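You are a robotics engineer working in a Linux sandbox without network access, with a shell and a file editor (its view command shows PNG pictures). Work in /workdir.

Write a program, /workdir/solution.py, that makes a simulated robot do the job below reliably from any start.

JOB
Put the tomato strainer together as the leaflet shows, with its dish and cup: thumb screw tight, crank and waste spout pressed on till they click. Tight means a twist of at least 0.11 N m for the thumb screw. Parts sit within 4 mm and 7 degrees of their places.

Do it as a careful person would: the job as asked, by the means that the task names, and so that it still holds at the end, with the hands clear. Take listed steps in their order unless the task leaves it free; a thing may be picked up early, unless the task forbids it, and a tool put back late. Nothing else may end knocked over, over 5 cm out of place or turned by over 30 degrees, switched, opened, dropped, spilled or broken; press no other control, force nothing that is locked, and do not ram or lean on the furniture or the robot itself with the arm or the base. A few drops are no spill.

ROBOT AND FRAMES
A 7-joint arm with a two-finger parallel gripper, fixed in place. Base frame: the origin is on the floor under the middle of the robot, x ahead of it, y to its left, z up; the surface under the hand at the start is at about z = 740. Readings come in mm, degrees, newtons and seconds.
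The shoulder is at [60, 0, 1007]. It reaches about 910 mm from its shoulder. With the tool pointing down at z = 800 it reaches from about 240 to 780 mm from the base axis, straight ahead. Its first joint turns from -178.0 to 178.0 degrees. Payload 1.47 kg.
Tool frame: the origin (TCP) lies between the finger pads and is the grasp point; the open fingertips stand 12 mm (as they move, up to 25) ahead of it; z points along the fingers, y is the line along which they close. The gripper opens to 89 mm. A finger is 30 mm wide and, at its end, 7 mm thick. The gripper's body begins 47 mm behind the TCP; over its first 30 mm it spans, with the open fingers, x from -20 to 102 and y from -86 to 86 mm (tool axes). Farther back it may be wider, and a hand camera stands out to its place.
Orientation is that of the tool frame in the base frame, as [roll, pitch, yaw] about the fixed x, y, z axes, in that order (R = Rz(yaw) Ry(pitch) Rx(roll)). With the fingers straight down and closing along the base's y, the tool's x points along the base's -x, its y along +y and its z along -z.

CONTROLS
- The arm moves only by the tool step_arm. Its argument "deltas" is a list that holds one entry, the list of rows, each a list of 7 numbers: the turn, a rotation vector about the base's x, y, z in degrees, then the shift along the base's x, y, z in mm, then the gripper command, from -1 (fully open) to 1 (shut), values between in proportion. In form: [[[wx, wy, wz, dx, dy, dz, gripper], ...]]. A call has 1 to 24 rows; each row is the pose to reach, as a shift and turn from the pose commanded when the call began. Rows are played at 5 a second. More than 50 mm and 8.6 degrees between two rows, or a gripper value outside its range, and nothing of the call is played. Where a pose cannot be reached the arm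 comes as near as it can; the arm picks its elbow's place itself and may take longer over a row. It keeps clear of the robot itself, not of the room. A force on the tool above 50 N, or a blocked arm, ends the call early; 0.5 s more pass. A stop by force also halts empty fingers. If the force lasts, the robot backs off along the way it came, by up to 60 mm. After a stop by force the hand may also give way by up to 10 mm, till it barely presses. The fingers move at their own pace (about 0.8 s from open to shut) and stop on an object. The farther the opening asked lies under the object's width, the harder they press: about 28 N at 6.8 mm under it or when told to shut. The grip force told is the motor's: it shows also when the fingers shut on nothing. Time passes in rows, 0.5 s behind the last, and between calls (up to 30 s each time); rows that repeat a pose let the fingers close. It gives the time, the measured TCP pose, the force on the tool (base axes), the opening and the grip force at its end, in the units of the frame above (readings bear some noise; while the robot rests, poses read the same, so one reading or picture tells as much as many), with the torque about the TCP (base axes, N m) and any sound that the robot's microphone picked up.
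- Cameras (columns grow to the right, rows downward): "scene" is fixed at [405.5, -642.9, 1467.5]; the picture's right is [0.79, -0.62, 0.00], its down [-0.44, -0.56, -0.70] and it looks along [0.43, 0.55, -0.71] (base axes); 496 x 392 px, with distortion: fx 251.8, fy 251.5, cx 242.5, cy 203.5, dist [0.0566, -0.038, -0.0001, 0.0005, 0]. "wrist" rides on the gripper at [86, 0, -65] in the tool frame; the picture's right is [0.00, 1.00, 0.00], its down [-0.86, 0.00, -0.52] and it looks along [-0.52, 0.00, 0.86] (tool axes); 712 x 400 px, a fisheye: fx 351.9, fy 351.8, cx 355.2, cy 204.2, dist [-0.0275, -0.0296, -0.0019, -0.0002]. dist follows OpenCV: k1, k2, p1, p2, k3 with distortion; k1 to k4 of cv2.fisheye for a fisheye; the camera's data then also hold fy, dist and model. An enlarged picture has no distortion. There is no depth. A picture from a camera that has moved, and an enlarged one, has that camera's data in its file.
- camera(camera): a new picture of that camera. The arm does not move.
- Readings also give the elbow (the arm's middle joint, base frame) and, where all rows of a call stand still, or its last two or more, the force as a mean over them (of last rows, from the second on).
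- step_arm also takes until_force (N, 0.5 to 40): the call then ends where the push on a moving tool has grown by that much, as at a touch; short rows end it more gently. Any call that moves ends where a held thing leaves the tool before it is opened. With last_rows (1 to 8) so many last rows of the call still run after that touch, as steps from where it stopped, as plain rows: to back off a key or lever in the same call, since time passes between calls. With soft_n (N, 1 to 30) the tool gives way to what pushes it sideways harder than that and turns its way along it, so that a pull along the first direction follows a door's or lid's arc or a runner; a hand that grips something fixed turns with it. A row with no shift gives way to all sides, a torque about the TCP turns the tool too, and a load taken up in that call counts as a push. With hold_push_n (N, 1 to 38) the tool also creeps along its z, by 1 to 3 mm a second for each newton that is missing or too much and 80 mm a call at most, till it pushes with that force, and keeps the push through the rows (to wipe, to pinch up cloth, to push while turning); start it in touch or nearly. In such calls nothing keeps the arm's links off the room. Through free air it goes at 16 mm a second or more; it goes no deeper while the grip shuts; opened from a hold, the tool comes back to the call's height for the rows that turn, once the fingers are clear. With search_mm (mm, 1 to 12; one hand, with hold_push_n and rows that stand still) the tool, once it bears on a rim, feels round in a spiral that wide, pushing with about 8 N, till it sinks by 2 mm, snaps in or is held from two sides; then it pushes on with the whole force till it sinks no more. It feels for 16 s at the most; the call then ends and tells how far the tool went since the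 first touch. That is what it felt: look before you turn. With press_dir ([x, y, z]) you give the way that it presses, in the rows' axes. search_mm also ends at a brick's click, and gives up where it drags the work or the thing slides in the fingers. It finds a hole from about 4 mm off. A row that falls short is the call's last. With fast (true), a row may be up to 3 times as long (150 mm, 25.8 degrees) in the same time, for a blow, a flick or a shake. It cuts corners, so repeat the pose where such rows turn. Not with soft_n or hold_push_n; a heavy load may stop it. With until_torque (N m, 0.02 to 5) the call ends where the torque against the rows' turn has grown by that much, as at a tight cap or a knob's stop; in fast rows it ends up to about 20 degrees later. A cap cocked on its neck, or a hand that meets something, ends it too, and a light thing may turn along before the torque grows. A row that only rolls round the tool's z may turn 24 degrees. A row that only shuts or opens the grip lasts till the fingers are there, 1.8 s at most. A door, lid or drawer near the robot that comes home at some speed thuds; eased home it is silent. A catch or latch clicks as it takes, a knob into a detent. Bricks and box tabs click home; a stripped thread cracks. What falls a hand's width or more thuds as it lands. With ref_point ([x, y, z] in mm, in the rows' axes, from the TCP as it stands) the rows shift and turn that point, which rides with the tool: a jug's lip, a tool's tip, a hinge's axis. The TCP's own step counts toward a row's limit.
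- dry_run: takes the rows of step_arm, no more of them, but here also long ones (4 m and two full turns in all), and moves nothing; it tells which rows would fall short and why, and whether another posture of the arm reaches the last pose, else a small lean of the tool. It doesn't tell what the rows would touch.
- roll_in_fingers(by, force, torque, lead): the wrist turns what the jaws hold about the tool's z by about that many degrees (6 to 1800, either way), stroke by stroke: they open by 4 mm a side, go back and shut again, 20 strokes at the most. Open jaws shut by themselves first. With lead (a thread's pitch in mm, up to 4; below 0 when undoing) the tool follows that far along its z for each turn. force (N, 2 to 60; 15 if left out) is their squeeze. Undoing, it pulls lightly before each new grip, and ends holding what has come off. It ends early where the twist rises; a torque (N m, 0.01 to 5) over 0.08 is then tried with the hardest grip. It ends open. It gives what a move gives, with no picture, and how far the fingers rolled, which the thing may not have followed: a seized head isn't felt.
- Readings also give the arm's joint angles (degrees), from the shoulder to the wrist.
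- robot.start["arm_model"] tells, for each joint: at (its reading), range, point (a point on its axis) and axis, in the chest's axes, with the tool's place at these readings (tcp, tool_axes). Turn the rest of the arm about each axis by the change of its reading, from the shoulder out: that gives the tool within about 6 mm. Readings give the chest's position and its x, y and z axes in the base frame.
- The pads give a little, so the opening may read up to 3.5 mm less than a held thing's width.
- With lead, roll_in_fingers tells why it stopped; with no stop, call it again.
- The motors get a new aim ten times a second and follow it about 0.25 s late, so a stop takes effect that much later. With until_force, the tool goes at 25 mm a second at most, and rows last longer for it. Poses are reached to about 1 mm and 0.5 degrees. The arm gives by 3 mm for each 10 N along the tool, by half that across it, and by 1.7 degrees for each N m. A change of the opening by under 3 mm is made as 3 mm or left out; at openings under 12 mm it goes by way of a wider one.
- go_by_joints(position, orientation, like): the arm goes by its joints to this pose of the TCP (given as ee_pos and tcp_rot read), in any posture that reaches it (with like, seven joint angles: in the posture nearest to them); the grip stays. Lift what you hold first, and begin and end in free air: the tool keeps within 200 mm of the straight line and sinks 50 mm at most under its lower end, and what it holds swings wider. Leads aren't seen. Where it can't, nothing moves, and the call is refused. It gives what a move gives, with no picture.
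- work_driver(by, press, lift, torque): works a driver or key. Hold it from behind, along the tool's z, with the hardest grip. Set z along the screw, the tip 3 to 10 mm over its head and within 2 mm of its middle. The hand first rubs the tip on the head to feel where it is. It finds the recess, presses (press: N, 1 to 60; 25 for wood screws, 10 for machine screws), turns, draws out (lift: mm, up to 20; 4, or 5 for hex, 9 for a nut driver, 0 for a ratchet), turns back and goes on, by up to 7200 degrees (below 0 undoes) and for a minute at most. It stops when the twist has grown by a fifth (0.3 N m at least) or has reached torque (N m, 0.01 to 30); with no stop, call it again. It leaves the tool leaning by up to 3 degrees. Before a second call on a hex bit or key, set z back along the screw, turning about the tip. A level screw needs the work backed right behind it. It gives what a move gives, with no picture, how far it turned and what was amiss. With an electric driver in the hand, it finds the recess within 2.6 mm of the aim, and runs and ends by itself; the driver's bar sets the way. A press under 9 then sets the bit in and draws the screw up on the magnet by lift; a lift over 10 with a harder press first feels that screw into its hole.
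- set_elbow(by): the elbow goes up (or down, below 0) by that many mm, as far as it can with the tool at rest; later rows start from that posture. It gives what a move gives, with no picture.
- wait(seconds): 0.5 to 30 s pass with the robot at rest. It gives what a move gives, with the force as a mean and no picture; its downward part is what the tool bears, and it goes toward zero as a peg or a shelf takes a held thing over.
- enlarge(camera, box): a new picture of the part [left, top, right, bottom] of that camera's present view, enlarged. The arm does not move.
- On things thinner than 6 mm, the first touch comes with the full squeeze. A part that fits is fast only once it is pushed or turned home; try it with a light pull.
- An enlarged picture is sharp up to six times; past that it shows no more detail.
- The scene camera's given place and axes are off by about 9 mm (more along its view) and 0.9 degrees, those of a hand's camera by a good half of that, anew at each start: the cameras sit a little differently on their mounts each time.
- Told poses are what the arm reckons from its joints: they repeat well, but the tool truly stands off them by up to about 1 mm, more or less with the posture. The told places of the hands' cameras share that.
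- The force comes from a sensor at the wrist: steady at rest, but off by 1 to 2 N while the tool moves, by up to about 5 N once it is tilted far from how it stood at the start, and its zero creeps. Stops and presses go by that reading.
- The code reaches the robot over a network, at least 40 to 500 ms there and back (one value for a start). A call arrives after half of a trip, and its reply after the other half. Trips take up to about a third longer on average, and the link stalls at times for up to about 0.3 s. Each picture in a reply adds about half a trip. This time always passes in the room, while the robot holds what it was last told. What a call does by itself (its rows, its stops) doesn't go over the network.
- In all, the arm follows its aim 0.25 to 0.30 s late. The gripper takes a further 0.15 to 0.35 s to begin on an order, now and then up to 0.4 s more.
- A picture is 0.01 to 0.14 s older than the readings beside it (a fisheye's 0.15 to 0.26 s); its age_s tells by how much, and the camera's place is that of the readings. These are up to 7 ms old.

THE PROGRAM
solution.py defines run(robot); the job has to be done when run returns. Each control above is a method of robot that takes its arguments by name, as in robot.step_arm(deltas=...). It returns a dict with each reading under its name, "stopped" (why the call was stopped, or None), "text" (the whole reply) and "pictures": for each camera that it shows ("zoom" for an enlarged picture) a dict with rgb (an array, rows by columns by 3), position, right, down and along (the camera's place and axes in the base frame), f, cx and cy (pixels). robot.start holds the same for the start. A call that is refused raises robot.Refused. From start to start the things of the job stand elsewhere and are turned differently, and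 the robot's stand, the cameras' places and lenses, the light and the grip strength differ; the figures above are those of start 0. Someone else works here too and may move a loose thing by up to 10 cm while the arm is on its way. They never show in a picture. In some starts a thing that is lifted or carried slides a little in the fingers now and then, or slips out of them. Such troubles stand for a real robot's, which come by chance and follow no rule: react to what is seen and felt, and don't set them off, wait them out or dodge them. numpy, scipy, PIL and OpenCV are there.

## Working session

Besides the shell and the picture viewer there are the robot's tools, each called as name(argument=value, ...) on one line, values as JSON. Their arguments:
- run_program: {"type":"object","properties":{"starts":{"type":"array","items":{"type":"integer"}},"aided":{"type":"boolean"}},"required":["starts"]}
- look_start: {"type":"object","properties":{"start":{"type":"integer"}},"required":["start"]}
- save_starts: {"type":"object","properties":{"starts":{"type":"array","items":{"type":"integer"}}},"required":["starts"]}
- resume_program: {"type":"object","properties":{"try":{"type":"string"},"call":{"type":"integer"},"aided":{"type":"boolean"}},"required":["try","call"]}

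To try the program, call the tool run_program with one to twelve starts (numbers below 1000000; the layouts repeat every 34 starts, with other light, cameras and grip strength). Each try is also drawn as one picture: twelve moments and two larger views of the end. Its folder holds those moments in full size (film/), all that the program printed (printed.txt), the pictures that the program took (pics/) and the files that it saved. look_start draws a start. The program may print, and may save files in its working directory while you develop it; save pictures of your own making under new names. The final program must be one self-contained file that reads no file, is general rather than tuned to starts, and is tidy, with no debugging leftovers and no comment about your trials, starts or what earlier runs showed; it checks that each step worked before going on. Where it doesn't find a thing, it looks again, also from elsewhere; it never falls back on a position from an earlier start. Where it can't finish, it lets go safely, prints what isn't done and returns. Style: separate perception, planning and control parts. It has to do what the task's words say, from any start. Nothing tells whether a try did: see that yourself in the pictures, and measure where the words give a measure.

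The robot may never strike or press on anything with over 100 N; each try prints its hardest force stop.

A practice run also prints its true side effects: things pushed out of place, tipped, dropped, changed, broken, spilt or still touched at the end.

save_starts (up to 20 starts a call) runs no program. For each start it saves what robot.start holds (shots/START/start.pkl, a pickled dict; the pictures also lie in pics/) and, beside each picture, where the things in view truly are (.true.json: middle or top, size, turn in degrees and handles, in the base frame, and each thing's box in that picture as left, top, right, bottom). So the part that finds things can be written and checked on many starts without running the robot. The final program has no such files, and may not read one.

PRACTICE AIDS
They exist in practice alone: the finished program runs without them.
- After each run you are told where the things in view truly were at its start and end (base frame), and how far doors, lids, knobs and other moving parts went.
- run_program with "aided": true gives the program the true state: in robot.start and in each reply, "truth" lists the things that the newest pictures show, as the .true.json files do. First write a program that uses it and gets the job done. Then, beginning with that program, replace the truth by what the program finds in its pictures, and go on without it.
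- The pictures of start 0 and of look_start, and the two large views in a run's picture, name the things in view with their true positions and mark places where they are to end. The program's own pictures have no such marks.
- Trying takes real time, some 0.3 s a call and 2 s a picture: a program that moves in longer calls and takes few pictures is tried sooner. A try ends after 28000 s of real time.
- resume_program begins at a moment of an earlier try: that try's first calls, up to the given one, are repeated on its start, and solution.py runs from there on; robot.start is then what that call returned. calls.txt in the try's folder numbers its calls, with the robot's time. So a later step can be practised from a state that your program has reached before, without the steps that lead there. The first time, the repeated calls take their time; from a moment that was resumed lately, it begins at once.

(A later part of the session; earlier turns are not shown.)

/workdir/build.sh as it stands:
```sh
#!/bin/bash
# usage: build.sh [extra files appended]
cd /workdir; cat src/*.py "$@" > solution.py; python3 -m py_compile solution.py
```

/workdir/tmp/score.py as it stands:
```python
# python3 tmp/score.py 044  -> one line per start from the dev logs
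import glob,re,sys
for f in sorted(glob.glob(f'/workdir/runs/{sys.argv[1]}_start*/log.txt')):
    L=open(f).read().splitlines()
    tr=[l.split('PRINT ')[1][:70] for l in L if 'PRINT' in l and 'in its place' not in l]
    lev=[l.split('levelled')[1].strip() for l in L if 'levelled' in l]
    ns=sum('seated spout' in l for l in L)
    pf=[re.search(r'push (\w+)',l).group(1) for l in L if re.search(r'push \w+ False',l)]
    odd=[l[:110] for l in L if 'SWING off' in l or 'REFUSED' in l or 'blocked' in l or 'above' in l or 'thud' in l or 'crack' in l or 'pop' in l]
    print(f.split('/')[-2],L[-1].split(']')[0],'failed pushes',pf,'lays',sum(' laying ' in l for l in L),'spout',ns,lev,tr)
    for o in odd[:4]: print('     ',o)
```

```bash
cd /workdir && ls tmp/*.py | tr '\n' ' '; for f in tmp/drop*.py tmp/stress*.py; do [ -f $f ] && echo "## $f" && cat $f; done
```

```text
## tmp/drop.py

# ---------------------------------------------------------------- dev: emulated drops
DROP=globals().get('DROP') or tuple(SEATS); DROP_SEED=globals().get('DROP_SEED',0); DROP_P=globals().get('DROP_P',1.0)
DROP_ROWS=globals().get('DROP_ROWS',(1,12))
class _X: rng=None; plan={}; rows=0; busy=False
_follow=Arm.follow
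def _dfollow(s,poses,**k):
    job=_D.job; load=job.room.load
    if _X.rng is None:
        _X.rng=np.random.default_rng(int(s.robot.start['joint angles'][0]*10+s.robot.start['ee_pos'][0]*10+1e5)+DROP_SEED)
        _X.plan={n:int(_X.rng.uniform(*DROP_ROWS)) for n in DROP if _X.rng.uniform()<DROP_P}
    if load and load[0] in _X.plan and not _X.busy and s.opening<job.fitter.grip.width:
        n=load[0]
        if _X.plan[n]>len(poses): _X.plan[n]-=len(poses)
        else:
            cut=_X.plan.pop(n); _X.busy=True; op=s.opening; start=s.tool; P=poses[:min(cut+2,20)]; P=P+[P[-1]]*max(cut+3-len(P),0)
            cmd=lambda o:float(np.clip(1-2*o/FULL_OPENING,-1,1))
            rows=[[*rotvec(T[:3,:3]@start[:3,:3].T),*(T[:3,3]-start[:3,3]),cmd(op if i<cut-1 else s.gap+10)] for i,T in enumerate(P)]
            s.note(s.robot.step_arm(deltas=[np.round(rows,4).tolist()],**k)); T=s.tool@load[1]
            _log(f'DROP {n} at {apply(T,SHAPES[n].centre).round()} h{apply(T,SHAPES[n].points)[:,2].min()-TABLE:.0f} out {job.fitter.offsets(n,T)[0]:.0f} aside {job.fitter.offsets(n,T)[1]:.0f}')
            s.rest(0.5); s.grip(op); _X.busy=False
            return 'the held thing left the tool' if not s.is_holding else _follow(s,poses[len(P):],**k)
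    return _follow(s,poses,**k)
Arm.follow=_dfollow
_print2=print
def print(*a):
    if a[0].startswith('Trouble') : _log('PRINT',*a)
    else: _print2(*a)
```

```bash
cd /workdir
cat > tmp/cfg.py <<'EOF'
DROP_P=0.33
DROP_SEED=7
DROP_ROWS=(1,16)
EOF
./build.sh tmp/cfg.py tmp/devlog.py tmp/drop.py
```

```text
(no output)
```

run_program(starts=[241,242,243,244,245,246,247,248,249,250], aided=true)

```text
start 241: the program ran to its end; ended at 1433 s after 636 calls; force stops 0; side effects: none; picture: runs/060_start241/film.png
truly, at the start (base frame, mm): pulp dish middle [537.0, -316.0, 761.0], turned -171.0 degrees; skins cup middle [656.0, 27.0, 766.0], turned -140.0 degrees; strainer auger middle [362.0, 73.0, 787.0], turned -91.0 degrees; strainer screen middle [359.0, -140.0, 786.0], turned -91.0 degrees; shaft bushing middle [364.0, 231.0, 786.0], turned -91.0 degrees; strainer hopper middle [715.0, 408.0, 784.0], turned -155.0 degrees; strainer plunger middle [574.0, 368.0, 804.0], turned -11.0 degrees; thumb screw middle [534.0, 543.0, 752.0], turned -147.0 degrees; strainer crank middle [478.0, 346.0, 751.0], turned -165.0 degrees; waste spout middle [357.0, -265.0, 786.0], turned -117.0 degrees; drying rest middle [360.0, -23.0, 763.0], turned -91.0 degrees
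truly, at the end (base frame, mm): pulp dish middle [520.0, 96.0, 775.0], turned 90.0 degrees; skins cup middle [520.0, 8.0, 780.0], turned 118.0 degrees; strainer screen middle [520.0, 113.0, 844.0], turned 1.0 degrees; strainer hopper middle [520.0, 220.0, 923.0], turned -169.0 degrees; strainer plunger middle [520.0, 220.0, 941.0], turned -19.0 degrees; thumb screw middle [520.0, 157.0, 888.0], turned -59.0 degrees; strainer crank middle [520.0, 308.0, 810.0], turned 96.0 degrees; waste spout middle [520.0, 45.0, 843.0], turned 174.0 degrees; drying rest middle [361.0, -23.0, 763.0], turned -91.0 degrees
The strainer is put together.

start 242: the program ran to its end; ended at 984 s after 442 calls; force stops 0; side effects: none; picture: runs/060_start242/film.png
truly, at the start (base frame, mm): pulp dish middle [590.0, -169.0, 761.0], turned 41.0 degrees; skins cup middle [770.0, 188.0, 766.0], turned -144.0 degrees; strainer auger middle [453.0, 62.0, 787.0], turned -89.0 degrees; strainer screen middle [458.0, -152.0, 786.0], turned -89.0 degrees; shaft bushing middle [450.0, 220.0, 786.0], turned -89.0 degrees; strainer hopper middle [752.0, 476.0, 784.0], turned -121.0 degrees; strainer plunger middle [451.0, 639.0, 804.0], turned -140.0 degrees; thumb screw middle [583.0, 385.0, 752.0], turned 13.0 degrees; strainer crank middle [463.0, 337.0, 751.0], turned 166.0 degrees; waste spout middle [461.0, -277.0, 786.0], turned -115.0 degrees; drying rest middle [456.0, -34.0, 763.0], turned -89.0 degrees
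truly, at the end (base frame, mm): pulp dish middle [620.0, 96.0, 775.0], turned 90.0 degrees; skins cup middle [620.0, 9.0, 780.0], turned 140.0 degrees; strainer screen middle [620.0, 113.0, 844.0], turned 172.0 degrees; shaft bushing middle [620.0, 261.0, 844.0], turned 175.0 degrees; strainer hopper middle [621.0, 220.0, 923.0], turned -138.0 degrees; strainer plunger middle [621.0, 220.0, 941.0], turned -174.0 degrees; thumb screw middle [620.0, 157.0, 888.0], turned -138.0 degrees; strainer crank middle [621.0, 308.0, 810.0], turned 177.0 degrees; waste spout middle [621.0, 45.0, 843.0], turned 129.0 degrees; drying rest middle [456.0, -34.0, 763.0], turned -89.0 degrees
The strainer is put together.

start 243: the program ran to its end; ended at 1288 s after 621 calls; force stops 0; side effects: none; picture: runs/060_start243/film.png
truly, at the start (base frame, mm): pulp dish middle [709.0, -252.0, 761.0], turned -30.0 degrees; skins cup middle [624.0, -59.0, 766.0], turned 152.0 degrees; strainer auger middle [477.0, 160.0, 787.0], turned -91.0 degrees; strainer screen middle [473.0, -54.0, 786.0], turned -91.0 degrees; shaft bushing middle [480.0, 318.0, 786.0], turned -91.0 degrees; strainer hopper middle [761.0, 419.0, 784.0], turned 100.0 degrees; strainer plunger middle [516.0, 456.0, 804.0], turned 168.0 degrees; thumb screw middle [628.0, 539.0, 752.0], turned 173.0 degrees; strainer crank middle [424.0, 422.0, 751.0], turned 161.0 degrees; waste spout middle [470.0, -179.0, 786.0], turned -118.0 degrees
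truly, at the end (base frame, mm): pulp dish middle [620.0, 146.0, 775.0], turned 90.0 degrees; skins cup middle [619.0, 58.0, 780.0], turned -142.0 degrees; strainer screen middle [620.0, 163.0, 844.0], turned 2.0 degrees; shaft bushing middle [620.0, 311.0, 844.0], turned 13.0 degrees; strainer hopper middle [620.0, 270.0, 923.0], turned 103.0 degrees; strainer plunger middle [620.0, 269.0, 941.0], turned -16.0 degrees; thumb screw middle [620.0, 207.0, 888.0], turned -85.0 degrees; strainer crank middle [621.0, 358.0, 810.0], turned 179.0 degrees; waste spout middle [621.0, 95.0, 843.0], turned 156.0 degrees; drying rest middle [475.0, 64.0, 763.0], turned -91.0 degrees
The strainer is put together.

start 244: the program ran to its end; ended at 977 s after 429 calls; force stops 0; side effects: none; picture: runs/060_start244/film.png
truly, at the start (base frame, mm): pulp dish middle [575.0, -250.0, 761.0], turned -116.0 degrees; skins cup middle [597.0, -386.0, 766.0], turned 85.0 degrees; strainer auger middle [425.0, 5.0, 787.0], turned -87.0 degrees; strainer screen middle [435.0, -208.0, 786.0], turned -87.0 degrees; shaft bushing middle [418.0, 163.0, 786.0], turned -87.0 degrees; strainer hopper middle [720.0, 319.0, 784.0], turned 116.0 degrees; strainer plunger middle [459.0, 578.0, 804.0], turned 50.0 degrees; thumb screw middle [531.0, 188.0, 752.0], turned 20.0 degrees; strainer crank middle [561.0, 295.0, 751.0], turned 173.0 degrees; waste spout middle [441.0, -333.0, 786.0], turned -114.0 degrees; peg block middle [450.0, 422.0, 752.0], turned -90.0 degrees; drying rest middle [430.0, -91.0, 763.0], turned -87.0 degrees
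truly, at the end (base frame, mm): pulp dish middle [621.0, -4.0, 775.0], turned -90.0 degrees; skins cup middle [620.0, -92.0, 780.0], turned 57.0 degrees; strainer auger middle [620.0, 79.0, 844.0], turned 0.0 degrees; strainer screen middle [620.0, 14.0, 844.0], turned 98.0 degrees; shaft bushing middle [724.0, 464.0, 755.0], turned 36.0 degrees; strainer hopper middle [599.0, 450.0, 784.0], turned 157.0 degrees; strainer plunger middle [459.0, 578.0, 804.0], turned 50.0 degrees; thumb screw middle [620.0, 57.0, 888.0], turned 35.0 degrees; strainer crank middle [561.0, 295.0, 751.0], turned 173.0 degrees; waste spout middle [441.0, -333.0, 786.0], turned -138.0 degrees; drying rest middle [429.0, -91.0, 763.0], turned -87.0 degrees
Not done: bushing, crank, spout, hopper, plunger.

start 245: the program ran to its end; ended at 961 s after 443 calls; force stops 0; side effects: none; picture: runs/060_start245/film.png
truly, at the start (base frame, mm): pulp dish middle [647.0, -261.0, 761.0], turned -136.0 degrees; skins cup middle [527.0, -444.0, 766.0], turned 66.0 degrees; strainer auger middle [480.0, -1.0, 787.0], turned -89.0 degrees; strainer screen middle [483.0, -214.0, 786.0], turned -89.0 degrees; shaft bushing middle [478.0, 157.0, 786.0], turned -90.0 degrees; strainer hopper middle [764.0, 126.0, 784.0], turned 18.0 degrees; strainer plunger middle [666.0, 270.0, 804.0], turned -69.0 degrees; thumb screw middle [646.0, 412.0, 752.0], turned -148.0 degrees; strainer crank middle [489.0, 292.0, 751.0], turned 161.0 degrees; waste spout middle [484.0, -339.0, 786.0], turned -116.0 degrees; drying rest middle [481.0, -97.0, 763.0], turned -89.0 degrees
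truly, at the end (base frame, mm): pulp dish middle [670.0, -4.0, 775.0], turned -90.0 degrees; skins cup middle [671.0, -93.0, 780.0], turned 38.0 degrees; strainer auger middle [670.0, 79.0, 844.0], turned -179.0 degrees; strainer screen middle [670.0, 14.0, 844.0], turned 84.0 degrees; shaft bushing middle [454.0, 105.0, 765.0], turned 15.0 degrees; strainer hopper middle [764.0, 126.0, 784.0], turned 18.0 degrees; strainer plunger middle [625.0, 349.0, 804.0], turned -79.0 degrees; thumb screw middle [670.0, 57.0, 888.0], turned -165.0 degrees; strainer crank middle [489.0, 292.0, 751.0], turned 161.0 degrees; waste spout middle [484.0, -339.0, 786.0], turned -89.0 degrees; drying rest middle [481.0, -97.0, 763.0], turned -89.0 degrees
Not done: bushing, crank, spout, hopper, plunger.

start 246: the program ran to its end; ended at 1403 s after 572 calls; force stops 0; side effects: none; picture: runs/060_start246/film.png
truly, at the start (base frame, mm): pulp dish middle [654.0, -94.0, 761.0], turned 39.0 degrees; skins cup middle [727.0, 122.0, 766.0], turned -71.0 degrees; strainer auger middle [484.0, 165.0, 787.0], turned -88.0 degrees; strainer screen middle [491.0, -48.0, 786.0], turned -88.0 degrees; shaft bushing middle [479.0, 323.0, 786.0], turned -88.0 degrees; strainer hopper middle [762.0, 413.0, 784.0], turned 93.0 degrees; strainer plunger middle [642.0, 470.0, 804.0], turned 180.0 degrees; thumb screw middle [562.0, 648.0, 752.0], turned 144.0 degrees; strainer crank middle [466.0, 425.0, 751.0], turned 170.0 degrees; waste spout middle [496.0, -173.0, 786.0], turned -114.0 degrees; drying rest middle [487.0, 69.0, 763.0], turned -88.0 degrees
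truly, at the end (base frame, mm): pulp dish middle [620.0, 145.0, 775.0], turned -90.0 degrees; skins cup middle [620.0, 57.0, 780.0], turned -32.0 degrees; strainer screen middle [621.0, 163.0, 844.0], turned 163.0 degrees; shaft bushing middle [620.0, 311.0, 844.0], turned 5.0 degrees; strainer hopper middle [620.0, 269.0, 923.0], turned 119.0 degrees; strainer plunger middle [703.0, 359.0, 758.0], turned 100.0 degrees; thumb screw middle [620.0, 207.0, 888.0], turned -28.0 degrees; strainer crank middle [620.0, 358.0, 810.0], turned 3.0 degrees; waste spout middle [621.0, 95.0, 843.0], turned 151.0 degrees; drying rest middle [487.0, 69.0, 763.0], turned -88.0 degrees
Not done: plunger.

start 247: the program ran to its end; ended at 1228 s after 508 calls; force stops 0; side effects: none; picture: runs/060_start247/film.png
truly, at the start (base frame, mm): pulp dish middle [570.0, -246.0, 761.0], turned -171.0 degrees; skins cup middle [566.0, -94.0, 766.0], turned 97.0 degrees; strainer auger middle [387.0, 48.0, 787.0], turned -94.0 degrees; strainer screen middle [371.0, -165.0, 786.0], turned -94.0 degrees; shaft bushing middle [399.0, 205.0, 786.0], turned -95.0 degrees; strainer hopper middle [673.0, 246.0, 784.0], turned 113.0 degrees; strainer plunger middle [525.0, 551.0, 804.0], turned -85.0 degrees; thumb screw middle [551.0, 451.0, 752.0], turned -69.0 degrees; strainer crank middle [508.0, 359.0, 751.0], turned 149.0 degrees; waste spout middle [362.0, -290.0, 786.0], turned -121.0 degrees; peg block middle [400.0, 522.0, 752.0], turned -90.0 degrees
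truly, at the end (base frame, mm): pulp dish middle [570.0, 96.0, 775.0], turned 90.0 degrees; skins cup middle [570.0, 8.0, 780.0], turned -89.0 degrees; strainer screen middle [570.0, 113.0, 844.0], turned 172.0 degrees; strainer hopper middle [570.0, 220.0, 923.0], turned 69.0 degrees; strainer plunger middle [570.0, 220.0, 941.0], turned -60.0 degrees; thumb screw middle [570.0, 157.0, 888.0], turned -176.0 degrees; strainer crank middle [570.0, 308.0, 810.0], turned 2.0 degrees; waste spout middle [570.0, 45.0, 843.0], turned 129.0 degrees; drying rest middle [380.0, -48.0, 763.0], turned -94.0 degrees
The strainer is put together.

start 248: the program ran to its end; ended at 1208 s after 508 calls; force stops 0; side effects: none; picture: runs/060_start248/film.png
truly, at the start (base frame, mm): pulp dish middle [485.0, -432.0, 761.0], turned 163.0 degrees; skins cup middle [507.0, -213.0, 766.0], turned 166.0 degrees; strainer auger middle [360.0, 25.0, 787.0], turned -88.0 degrees; strainer screen middle [367.0, -188.0, 786.0], turned -88.0 degrees; shaft bushing middle [354.0, 183.0, 786.0], turned -88.0 degrees; strainer hopper middle [694.0, 387.0, 784.0], turned -4.0 degrees; strainer plunger middle [569.0, 303.0, 804.0], turned 5.0 degrees; thumb screw middle [498.0, 562.0, 752.0], turned 89.0 degrees; strainer crank middle [393.0, 298.0, 751.0], turned -159.0 degrees; waste spout middle [371.0, -313.0, 786.0], turned -115.0 degrees; drying rest middle [363.0, -71.0, 763.0], turned -88.0 degrees
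truly, at the end (base frame, mm): pulp dish middle [570.0, -6.0, 775.0], turned 90.0 degrees; skins cup middle [571.0, -92.0, 780.0], turned 115.0 degrees; strainer screen middle [570.0, 13.0, 844.0], turned 165.0 degrees; strainer hopper middle [570.0, 120.0, 923.0], turned 57.0 degrees; strainer plunger middle [571.0, 120.0, 941.0], turned -74.0 degrees; thumb screw middle [570.0, 57.0, 888.0], turned -89.0 degrees; strainer crank middle [569.0, 208.0, 810.0], turned 1.0 degrees; waste spout middle [570.0, -55.0, 844.0], turned 166.0 degrees; drying rest middle [363.0, -71.0, 763.0], turned -88.0 degrees
The strainer is put together.

start 249: the program ran to its end; ended at 1294 s after 608 calls; force stops 0; side effects: none; picture: runs/060_start249/film.png
truly, at the start (base frame, mm): pulp dish middle [639.0, -362.0, 761.0], turned 97.0 degrees; skins cup middle [565.0, -114.0, 766.0], turned 10.0 degrees; strainer auger middle [476.0, -25.0, 787.0], turned -93.0 degrees; strainer screen middle [467.0, -239.0, 786.0], turned -93.0 degrees; shaft bushing middle [484.0, 132.0, 786.0], turned -93.0 degrees; strainer hopper middle [805.0, 356.0, 784.0], turned -56.0 degrees; strainer plunger middle [559.0, 488.0, 804.0], turned -126.0 degrees; thumb screw middle [842.0, 141.0, 752.0], turned 80.0 degrees; strainer crank middle [522.0, 237.0, 751.0], turned -174.0 degrees; waste spout middle [461.0, -364.0, 786.0], turned -119.0 degrees; drying rest middle [472.0, -121.0, 763.0], turned -93.0 degrees
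truly, at the end (base frame, mm): pulp dish middle [670.0, -3.0, 775.0], turned 90.0 degrees; skins cup middle [671.0, -92.0, 780.0], turned -69.0 degrees; strainer screen middle [670.0, 13.0, 844.0], turned 16.0 degrees; shaft bushing middle [670.0, 161.0, 844.0], turned 93.0 degrees; strainer hopper middle [670.0, 119.0, 923.0], turned -86.0 degrees; strainer plunger middle [670.0, 119.0, 941.0], turned -143.0 degrees; thumb screw middle [670.0, 57.0, 888.0], turned -111.0 degrees; strainer crank middle [672.0, 208.0, 810.0], turned 171.0 degrees; waste spout middle [669.0, -55.0, 843.0], turned -180.0 degrees; drying rest middle [472.0, -121.0, 763.0], turned -92.0 degrees
The strainer is put together.

start 250: the program ran to its end; ended at 1100 s after 503 calls; force stops 0; side effects: none; picture: runs/060_start250/film.png
truly, at the start (base frame, mm): pulp dish middle [631.0, -187.0, 761.0], turned -17.0 degrees; skins cup middle [547.0, -354.0, 766.0], turned -162.0 degrees; strainer auger middle [381.0, 133.0, 787.0], turned -82.0 degrees; strainer screen middle [413.0, -78.0, 786.0], turned -81.0 degrees; shaft bushing middle [357.0, 289.0, 786.0], turned -82.0 degrees; strainer hopper middle [658.0, 208.0, 784.0], turned 99.0 degrees; strainer plunger middle [624.0, 418.0, 804.0], turned -100.0 degrees; thumb screw middle [420.0, 663.0, 752.0], turned -164.0 degrees; strainer crank middle [419.0, 379.0, 751.0], turned 166.0 degrees; waste spout middle [431.0, -202.0, 786.0], turned -108.0 degrees; drying rest middle [395.0, 38.0, 763.0], turned -81.0 degrees
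truly, at the end (base frame, mm): pulp dish middle [570.0, 96.0, 775.0], turned -90.0 degrees; skins cup middle [570.0, 7.0, 780.0], turned 37.0 degrees; strainer auger middle [571.0, 177.0, 844.0], turned 0.0 degrees; strainer screen middle [570.0, 113.0, 844.0], turned 159.0 degrees; shaft bushing middle [570.0, 262.0, 844.0], turned 179.0 degrees; strainer hopper middle [658.0, 208.0, 784.0], turned 99.0 degrees; strainer plunger middle [624.0, 418.0, 804.0], turned -100.0 degrees; thumb screw middle [570.0, 157.0, 888.0], turned 155.0 degrees; strainer crank middle [570.0, 309.0, 810.0], turned 172.0 degrees; waste spout middle [572.0, 8.0, 783.0], turned 86.0 degrees; drying rest middle [395.0, 38.0, 763.0], turned -81.0 degrees
Not done: spout, hopper, plunger.
```

```bash
cd /workdir && cat tmp/cfg.py && wc -l src/*.py && python3 tmp/score.py 060; ls runs | tail -15
```

```text
DROP_P=0.33
DROP_SEED=7
DROP_ROWS=(1,16)
   116 src/00_head.py
   215 src/10_shapes.py
    90 src/15_parts.py
   144 src/17_arm.py
   127 src/18_steps.py
   192 src/20_view.py
   305 src/25_find.py
    61 src/30_paths.py
   101 src/32_room.py
   117 src/33_route.py
   234 src/35_plan.py
    89 src/40_arm.py
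    54 src/45_eyes.py
   227 src/50_hand.py
   458 src/60_job.py
  2530 total
060_start241 [635 1433s failed pushes [] lays 3 spout 2 ['True [ 0.8  0.  -2. ]'] ['Trouble with the auger: the auger slipped out of the fingers.', 'Trouble with the screen: the screen slipped out of the fingers.', 'Trouble with the bushing: the bushing slipped out of the fingers.', 'Trouble with the spout: the spout slipped out of the fingers.', 'The strainer is put together.']
      [167 348s]    SWING off [514. -20. 927.] lean 6>83 face -97 got [514. -20. 927.] lean 6>81 face -98 [-10.  -1.
      [371 888s]    step_arm None ['heard: thud'] F [0.  0.4 0.3] gap 39.6
      [517 1216s] REFUSED go_by_joints it found no way there; nothing moved [ 270. -249. 1041.] [-66. -49.   1. 152.
060_start242 [442 984s failed pushes [] lays 0 spout 2 ['True [ 1.3  0.3 -1.8]'] ['Trouble with the screen: the screen slipped out of the fingers.', 'Trouble with the screw: the screw slipped out of the fingers.', 'The strainer is put together.']
060_start243 [621 1288s failed pushes [] lays 3 spout 2 ['True [ 0.4  0.7 -2.5]'] ['Trouble with the dish: the dish slipped out of the fingers.', 'Trouble with the screen: the screen slipped out of the fingers.', 'Trouble with the bushing: the bushing slipped out of the fingers.', 'Trouble with the plunger: the plunger slipped out of the fingers.', 'The strainer is put together.']
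      [156 270s]    SWING off [522.   9. 938.] lean 0>144 face 1 got [522.   9. 938.] lean 0>46 face 1 [-66.   1.  6
      [544 1143s]    step_arm None ['heard: thud'] F [ 0.9 -0.6 -0.2] gap 40.8
060_start244 [429 977s failed pushes [] lays 2 spout 0 [] ['Trouble with the cup: the fingers missed the cup.', 'Trouble with the screw: the screw slipped out of the fingers.', 'Trouble with the hopper: the hopper slipped out of the fingers.', 'Trouble with the bushing: the bushing slipped out of the fingers.', 'Trouble with the bushing: there is no way to grip the bushing.', 'Trouble with the bushing: there is no way to grip the bushing.', 'Trouble with the bushing: there is no way to grip the bushing.', 'Trouble with the bushing: there is no way to grip the bushing.', 'Trouble with the bushing: there is no way to grip the bushing.', 'Trouble with the bushing: there is no way to grip the bushing.', 'Trouble with the bushing: there is no way to grip the bushing.', 'Not done: bushing, crank, spout, hopper, plunger.']
      [295 714s]    step_arm None ['heard: thud'] F [ 0.9  0.1 -0.4] gap 40.0
060_start245 [443 961s failed pushes [] lays 2 spout 0 [] ['Trouble with the bushing: the bushing slipped out of the fingers.', 'Trouble with the bushing: the fingers missed the bushing.', 'Trouble with the bushing: the fingers missed the bushing.', 'Trouble with the bushing: the fingers missed the bushing.', 'Trouble with the bushing: the fingers missed the bushing.', 'Trouble with the bushing: the fingers missed the bushing.', 'Trouble with the bushing: the fingers missed the bushing.', 'Trouble with the bushing: the fingers missed the bushing.', 'Not done: bushing, crank, spout, hopper, plunger.']
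060_start246 [572 1402s failed pushes [] lays 3 spout 2 ['True [ 0.1  0.3 -1.8]'] ['Trouble with the screen: the screen slipped out of the fingers.', 'Trouble with the screw: the screw slipped out of the fingers.', 'Trouble with the crank: the crank slipped out of the fingers.', 'Trouble with the plunger: the plunger slipped out of the fingers.', 'Trouble with the plunger: there is no way to grip the plunger.', 'Trouble with the plunger: there is no way to grip the plunger.', 'Trouble with the plunger: there is no way to grip the plunger.', 'Trouble with the plunger: there is no way to grip the plunger.', 'Trouble with the plunger: there is no way to grip the plunger.', 'Trouble with the plunger: there is no way to grip the plunger.', 'Trouble with the plunger: there is no way to grip the plunger.', 'Not done: plunger.']
      [462 1142s]    step_arm None ['heard: thud, thud'] F [ 0.1  0.1 -0.7] gap 41.2
060_start247 [508 1228s failed pushes [] lays 2 spout 2 ['True [ 1.3  0.4 -1.8]'] ['Trouble with the dish: the dish slipped out of the fingers.', 'Trouble with the cup: the cup slipped out of the fingers.', 'Trouble with the hopper: the hopper is not where it was.', 'Trouble with the crank: the crank slipped out of the fingers.', 'The strainer is put together.']
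      [122 259s]    SWING off [ 490. -106.  888.] lean 0>-18 face 78 got [ 490. -106.  888.] lean 0>79 face 78 [-60.
060_start248 [508 1207s failed pushes [] lays 3 spout 2 ['True [ 0.7 -0.1 -1. ]'] ['Trouble with the bushing: the bushing slipped out of the fingers.', 'Trouble with the crank: the crank slipped out of the fingers.', 'Trouble with the crank: the crank slipped out of the fingers.', 'Trouble with the crank: the plunger is in the way.', 'Trouble with the dish: the arm was stopped on its way: stopped in row ', 'Trouble with the dish: there is no way to grip the dish.', 'The strainer is put together.']
      [281 730s]    step_arm None ['heard: thud'] F [-0.3  0.5 -0.6] gap 16.6
      [388 975s]    step_arm stopped in row 4: the arm was blocked (arm near the robot's body); the commanded pose i
      [388 975s] PRINT Trouble with the dish: the arm was stopped on its way: stopped in row 4: the arm was blocked 
060_start249 [608 1294s failed pushes [] lays 2 spout 2 ['True [ 1.1  0.3 -0.8]'] ['Trouble with the cup: the cup slipped out of the fingers.', 'Trouble with the auger: the auger slipped out of the fingers.', 'Trouble with the screw: the screw slipped out of the fingers.', 'Trouble with the screw: the screw slipped out of the fingers.', 'Trouble with the crank: the crank slipped out of the fingers.', 'Trouble with the spout: the spout slipped out of the fingers.', 'Trouble with the hopper: the hopper slipped out of the fingers.', 'The strainer is put together.']
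      [317 780s]    SWING off [487. 156. 931.] lean 0>145 face 87 got [487. 156. 930.] lean 0>-3 face 87 [ -6.  -1. 
060_start250 [503 1099s failed pushes [] lays 2 spout 0 [] ['Trouble with the cup: the cup slipped out of the fingers.', 'Trouble with the screw: the screw slipped out of the fingers.', 'Trouble with the bushing: the bushing slipped out of the fingers.', 'Trouble with the spout: the spout slipped out of the fingers.', 'Trouble with the spout: the spout is not to be seen.', 'Trouble with the spout: the spout is not to be seen.', 'Not done: spout, hopper, plunger.']
      [284 703s]    step_arm None ['heard: thud'] F [-0.3  0.   0.2] gap 40.0
059_start234
059_start235
059_start238
059_start239
059_start240
060_start241
060_start242
060_start243
060_start244
060_start245
060_start246
060_start247
060_start248
060_start249
060_start250
```

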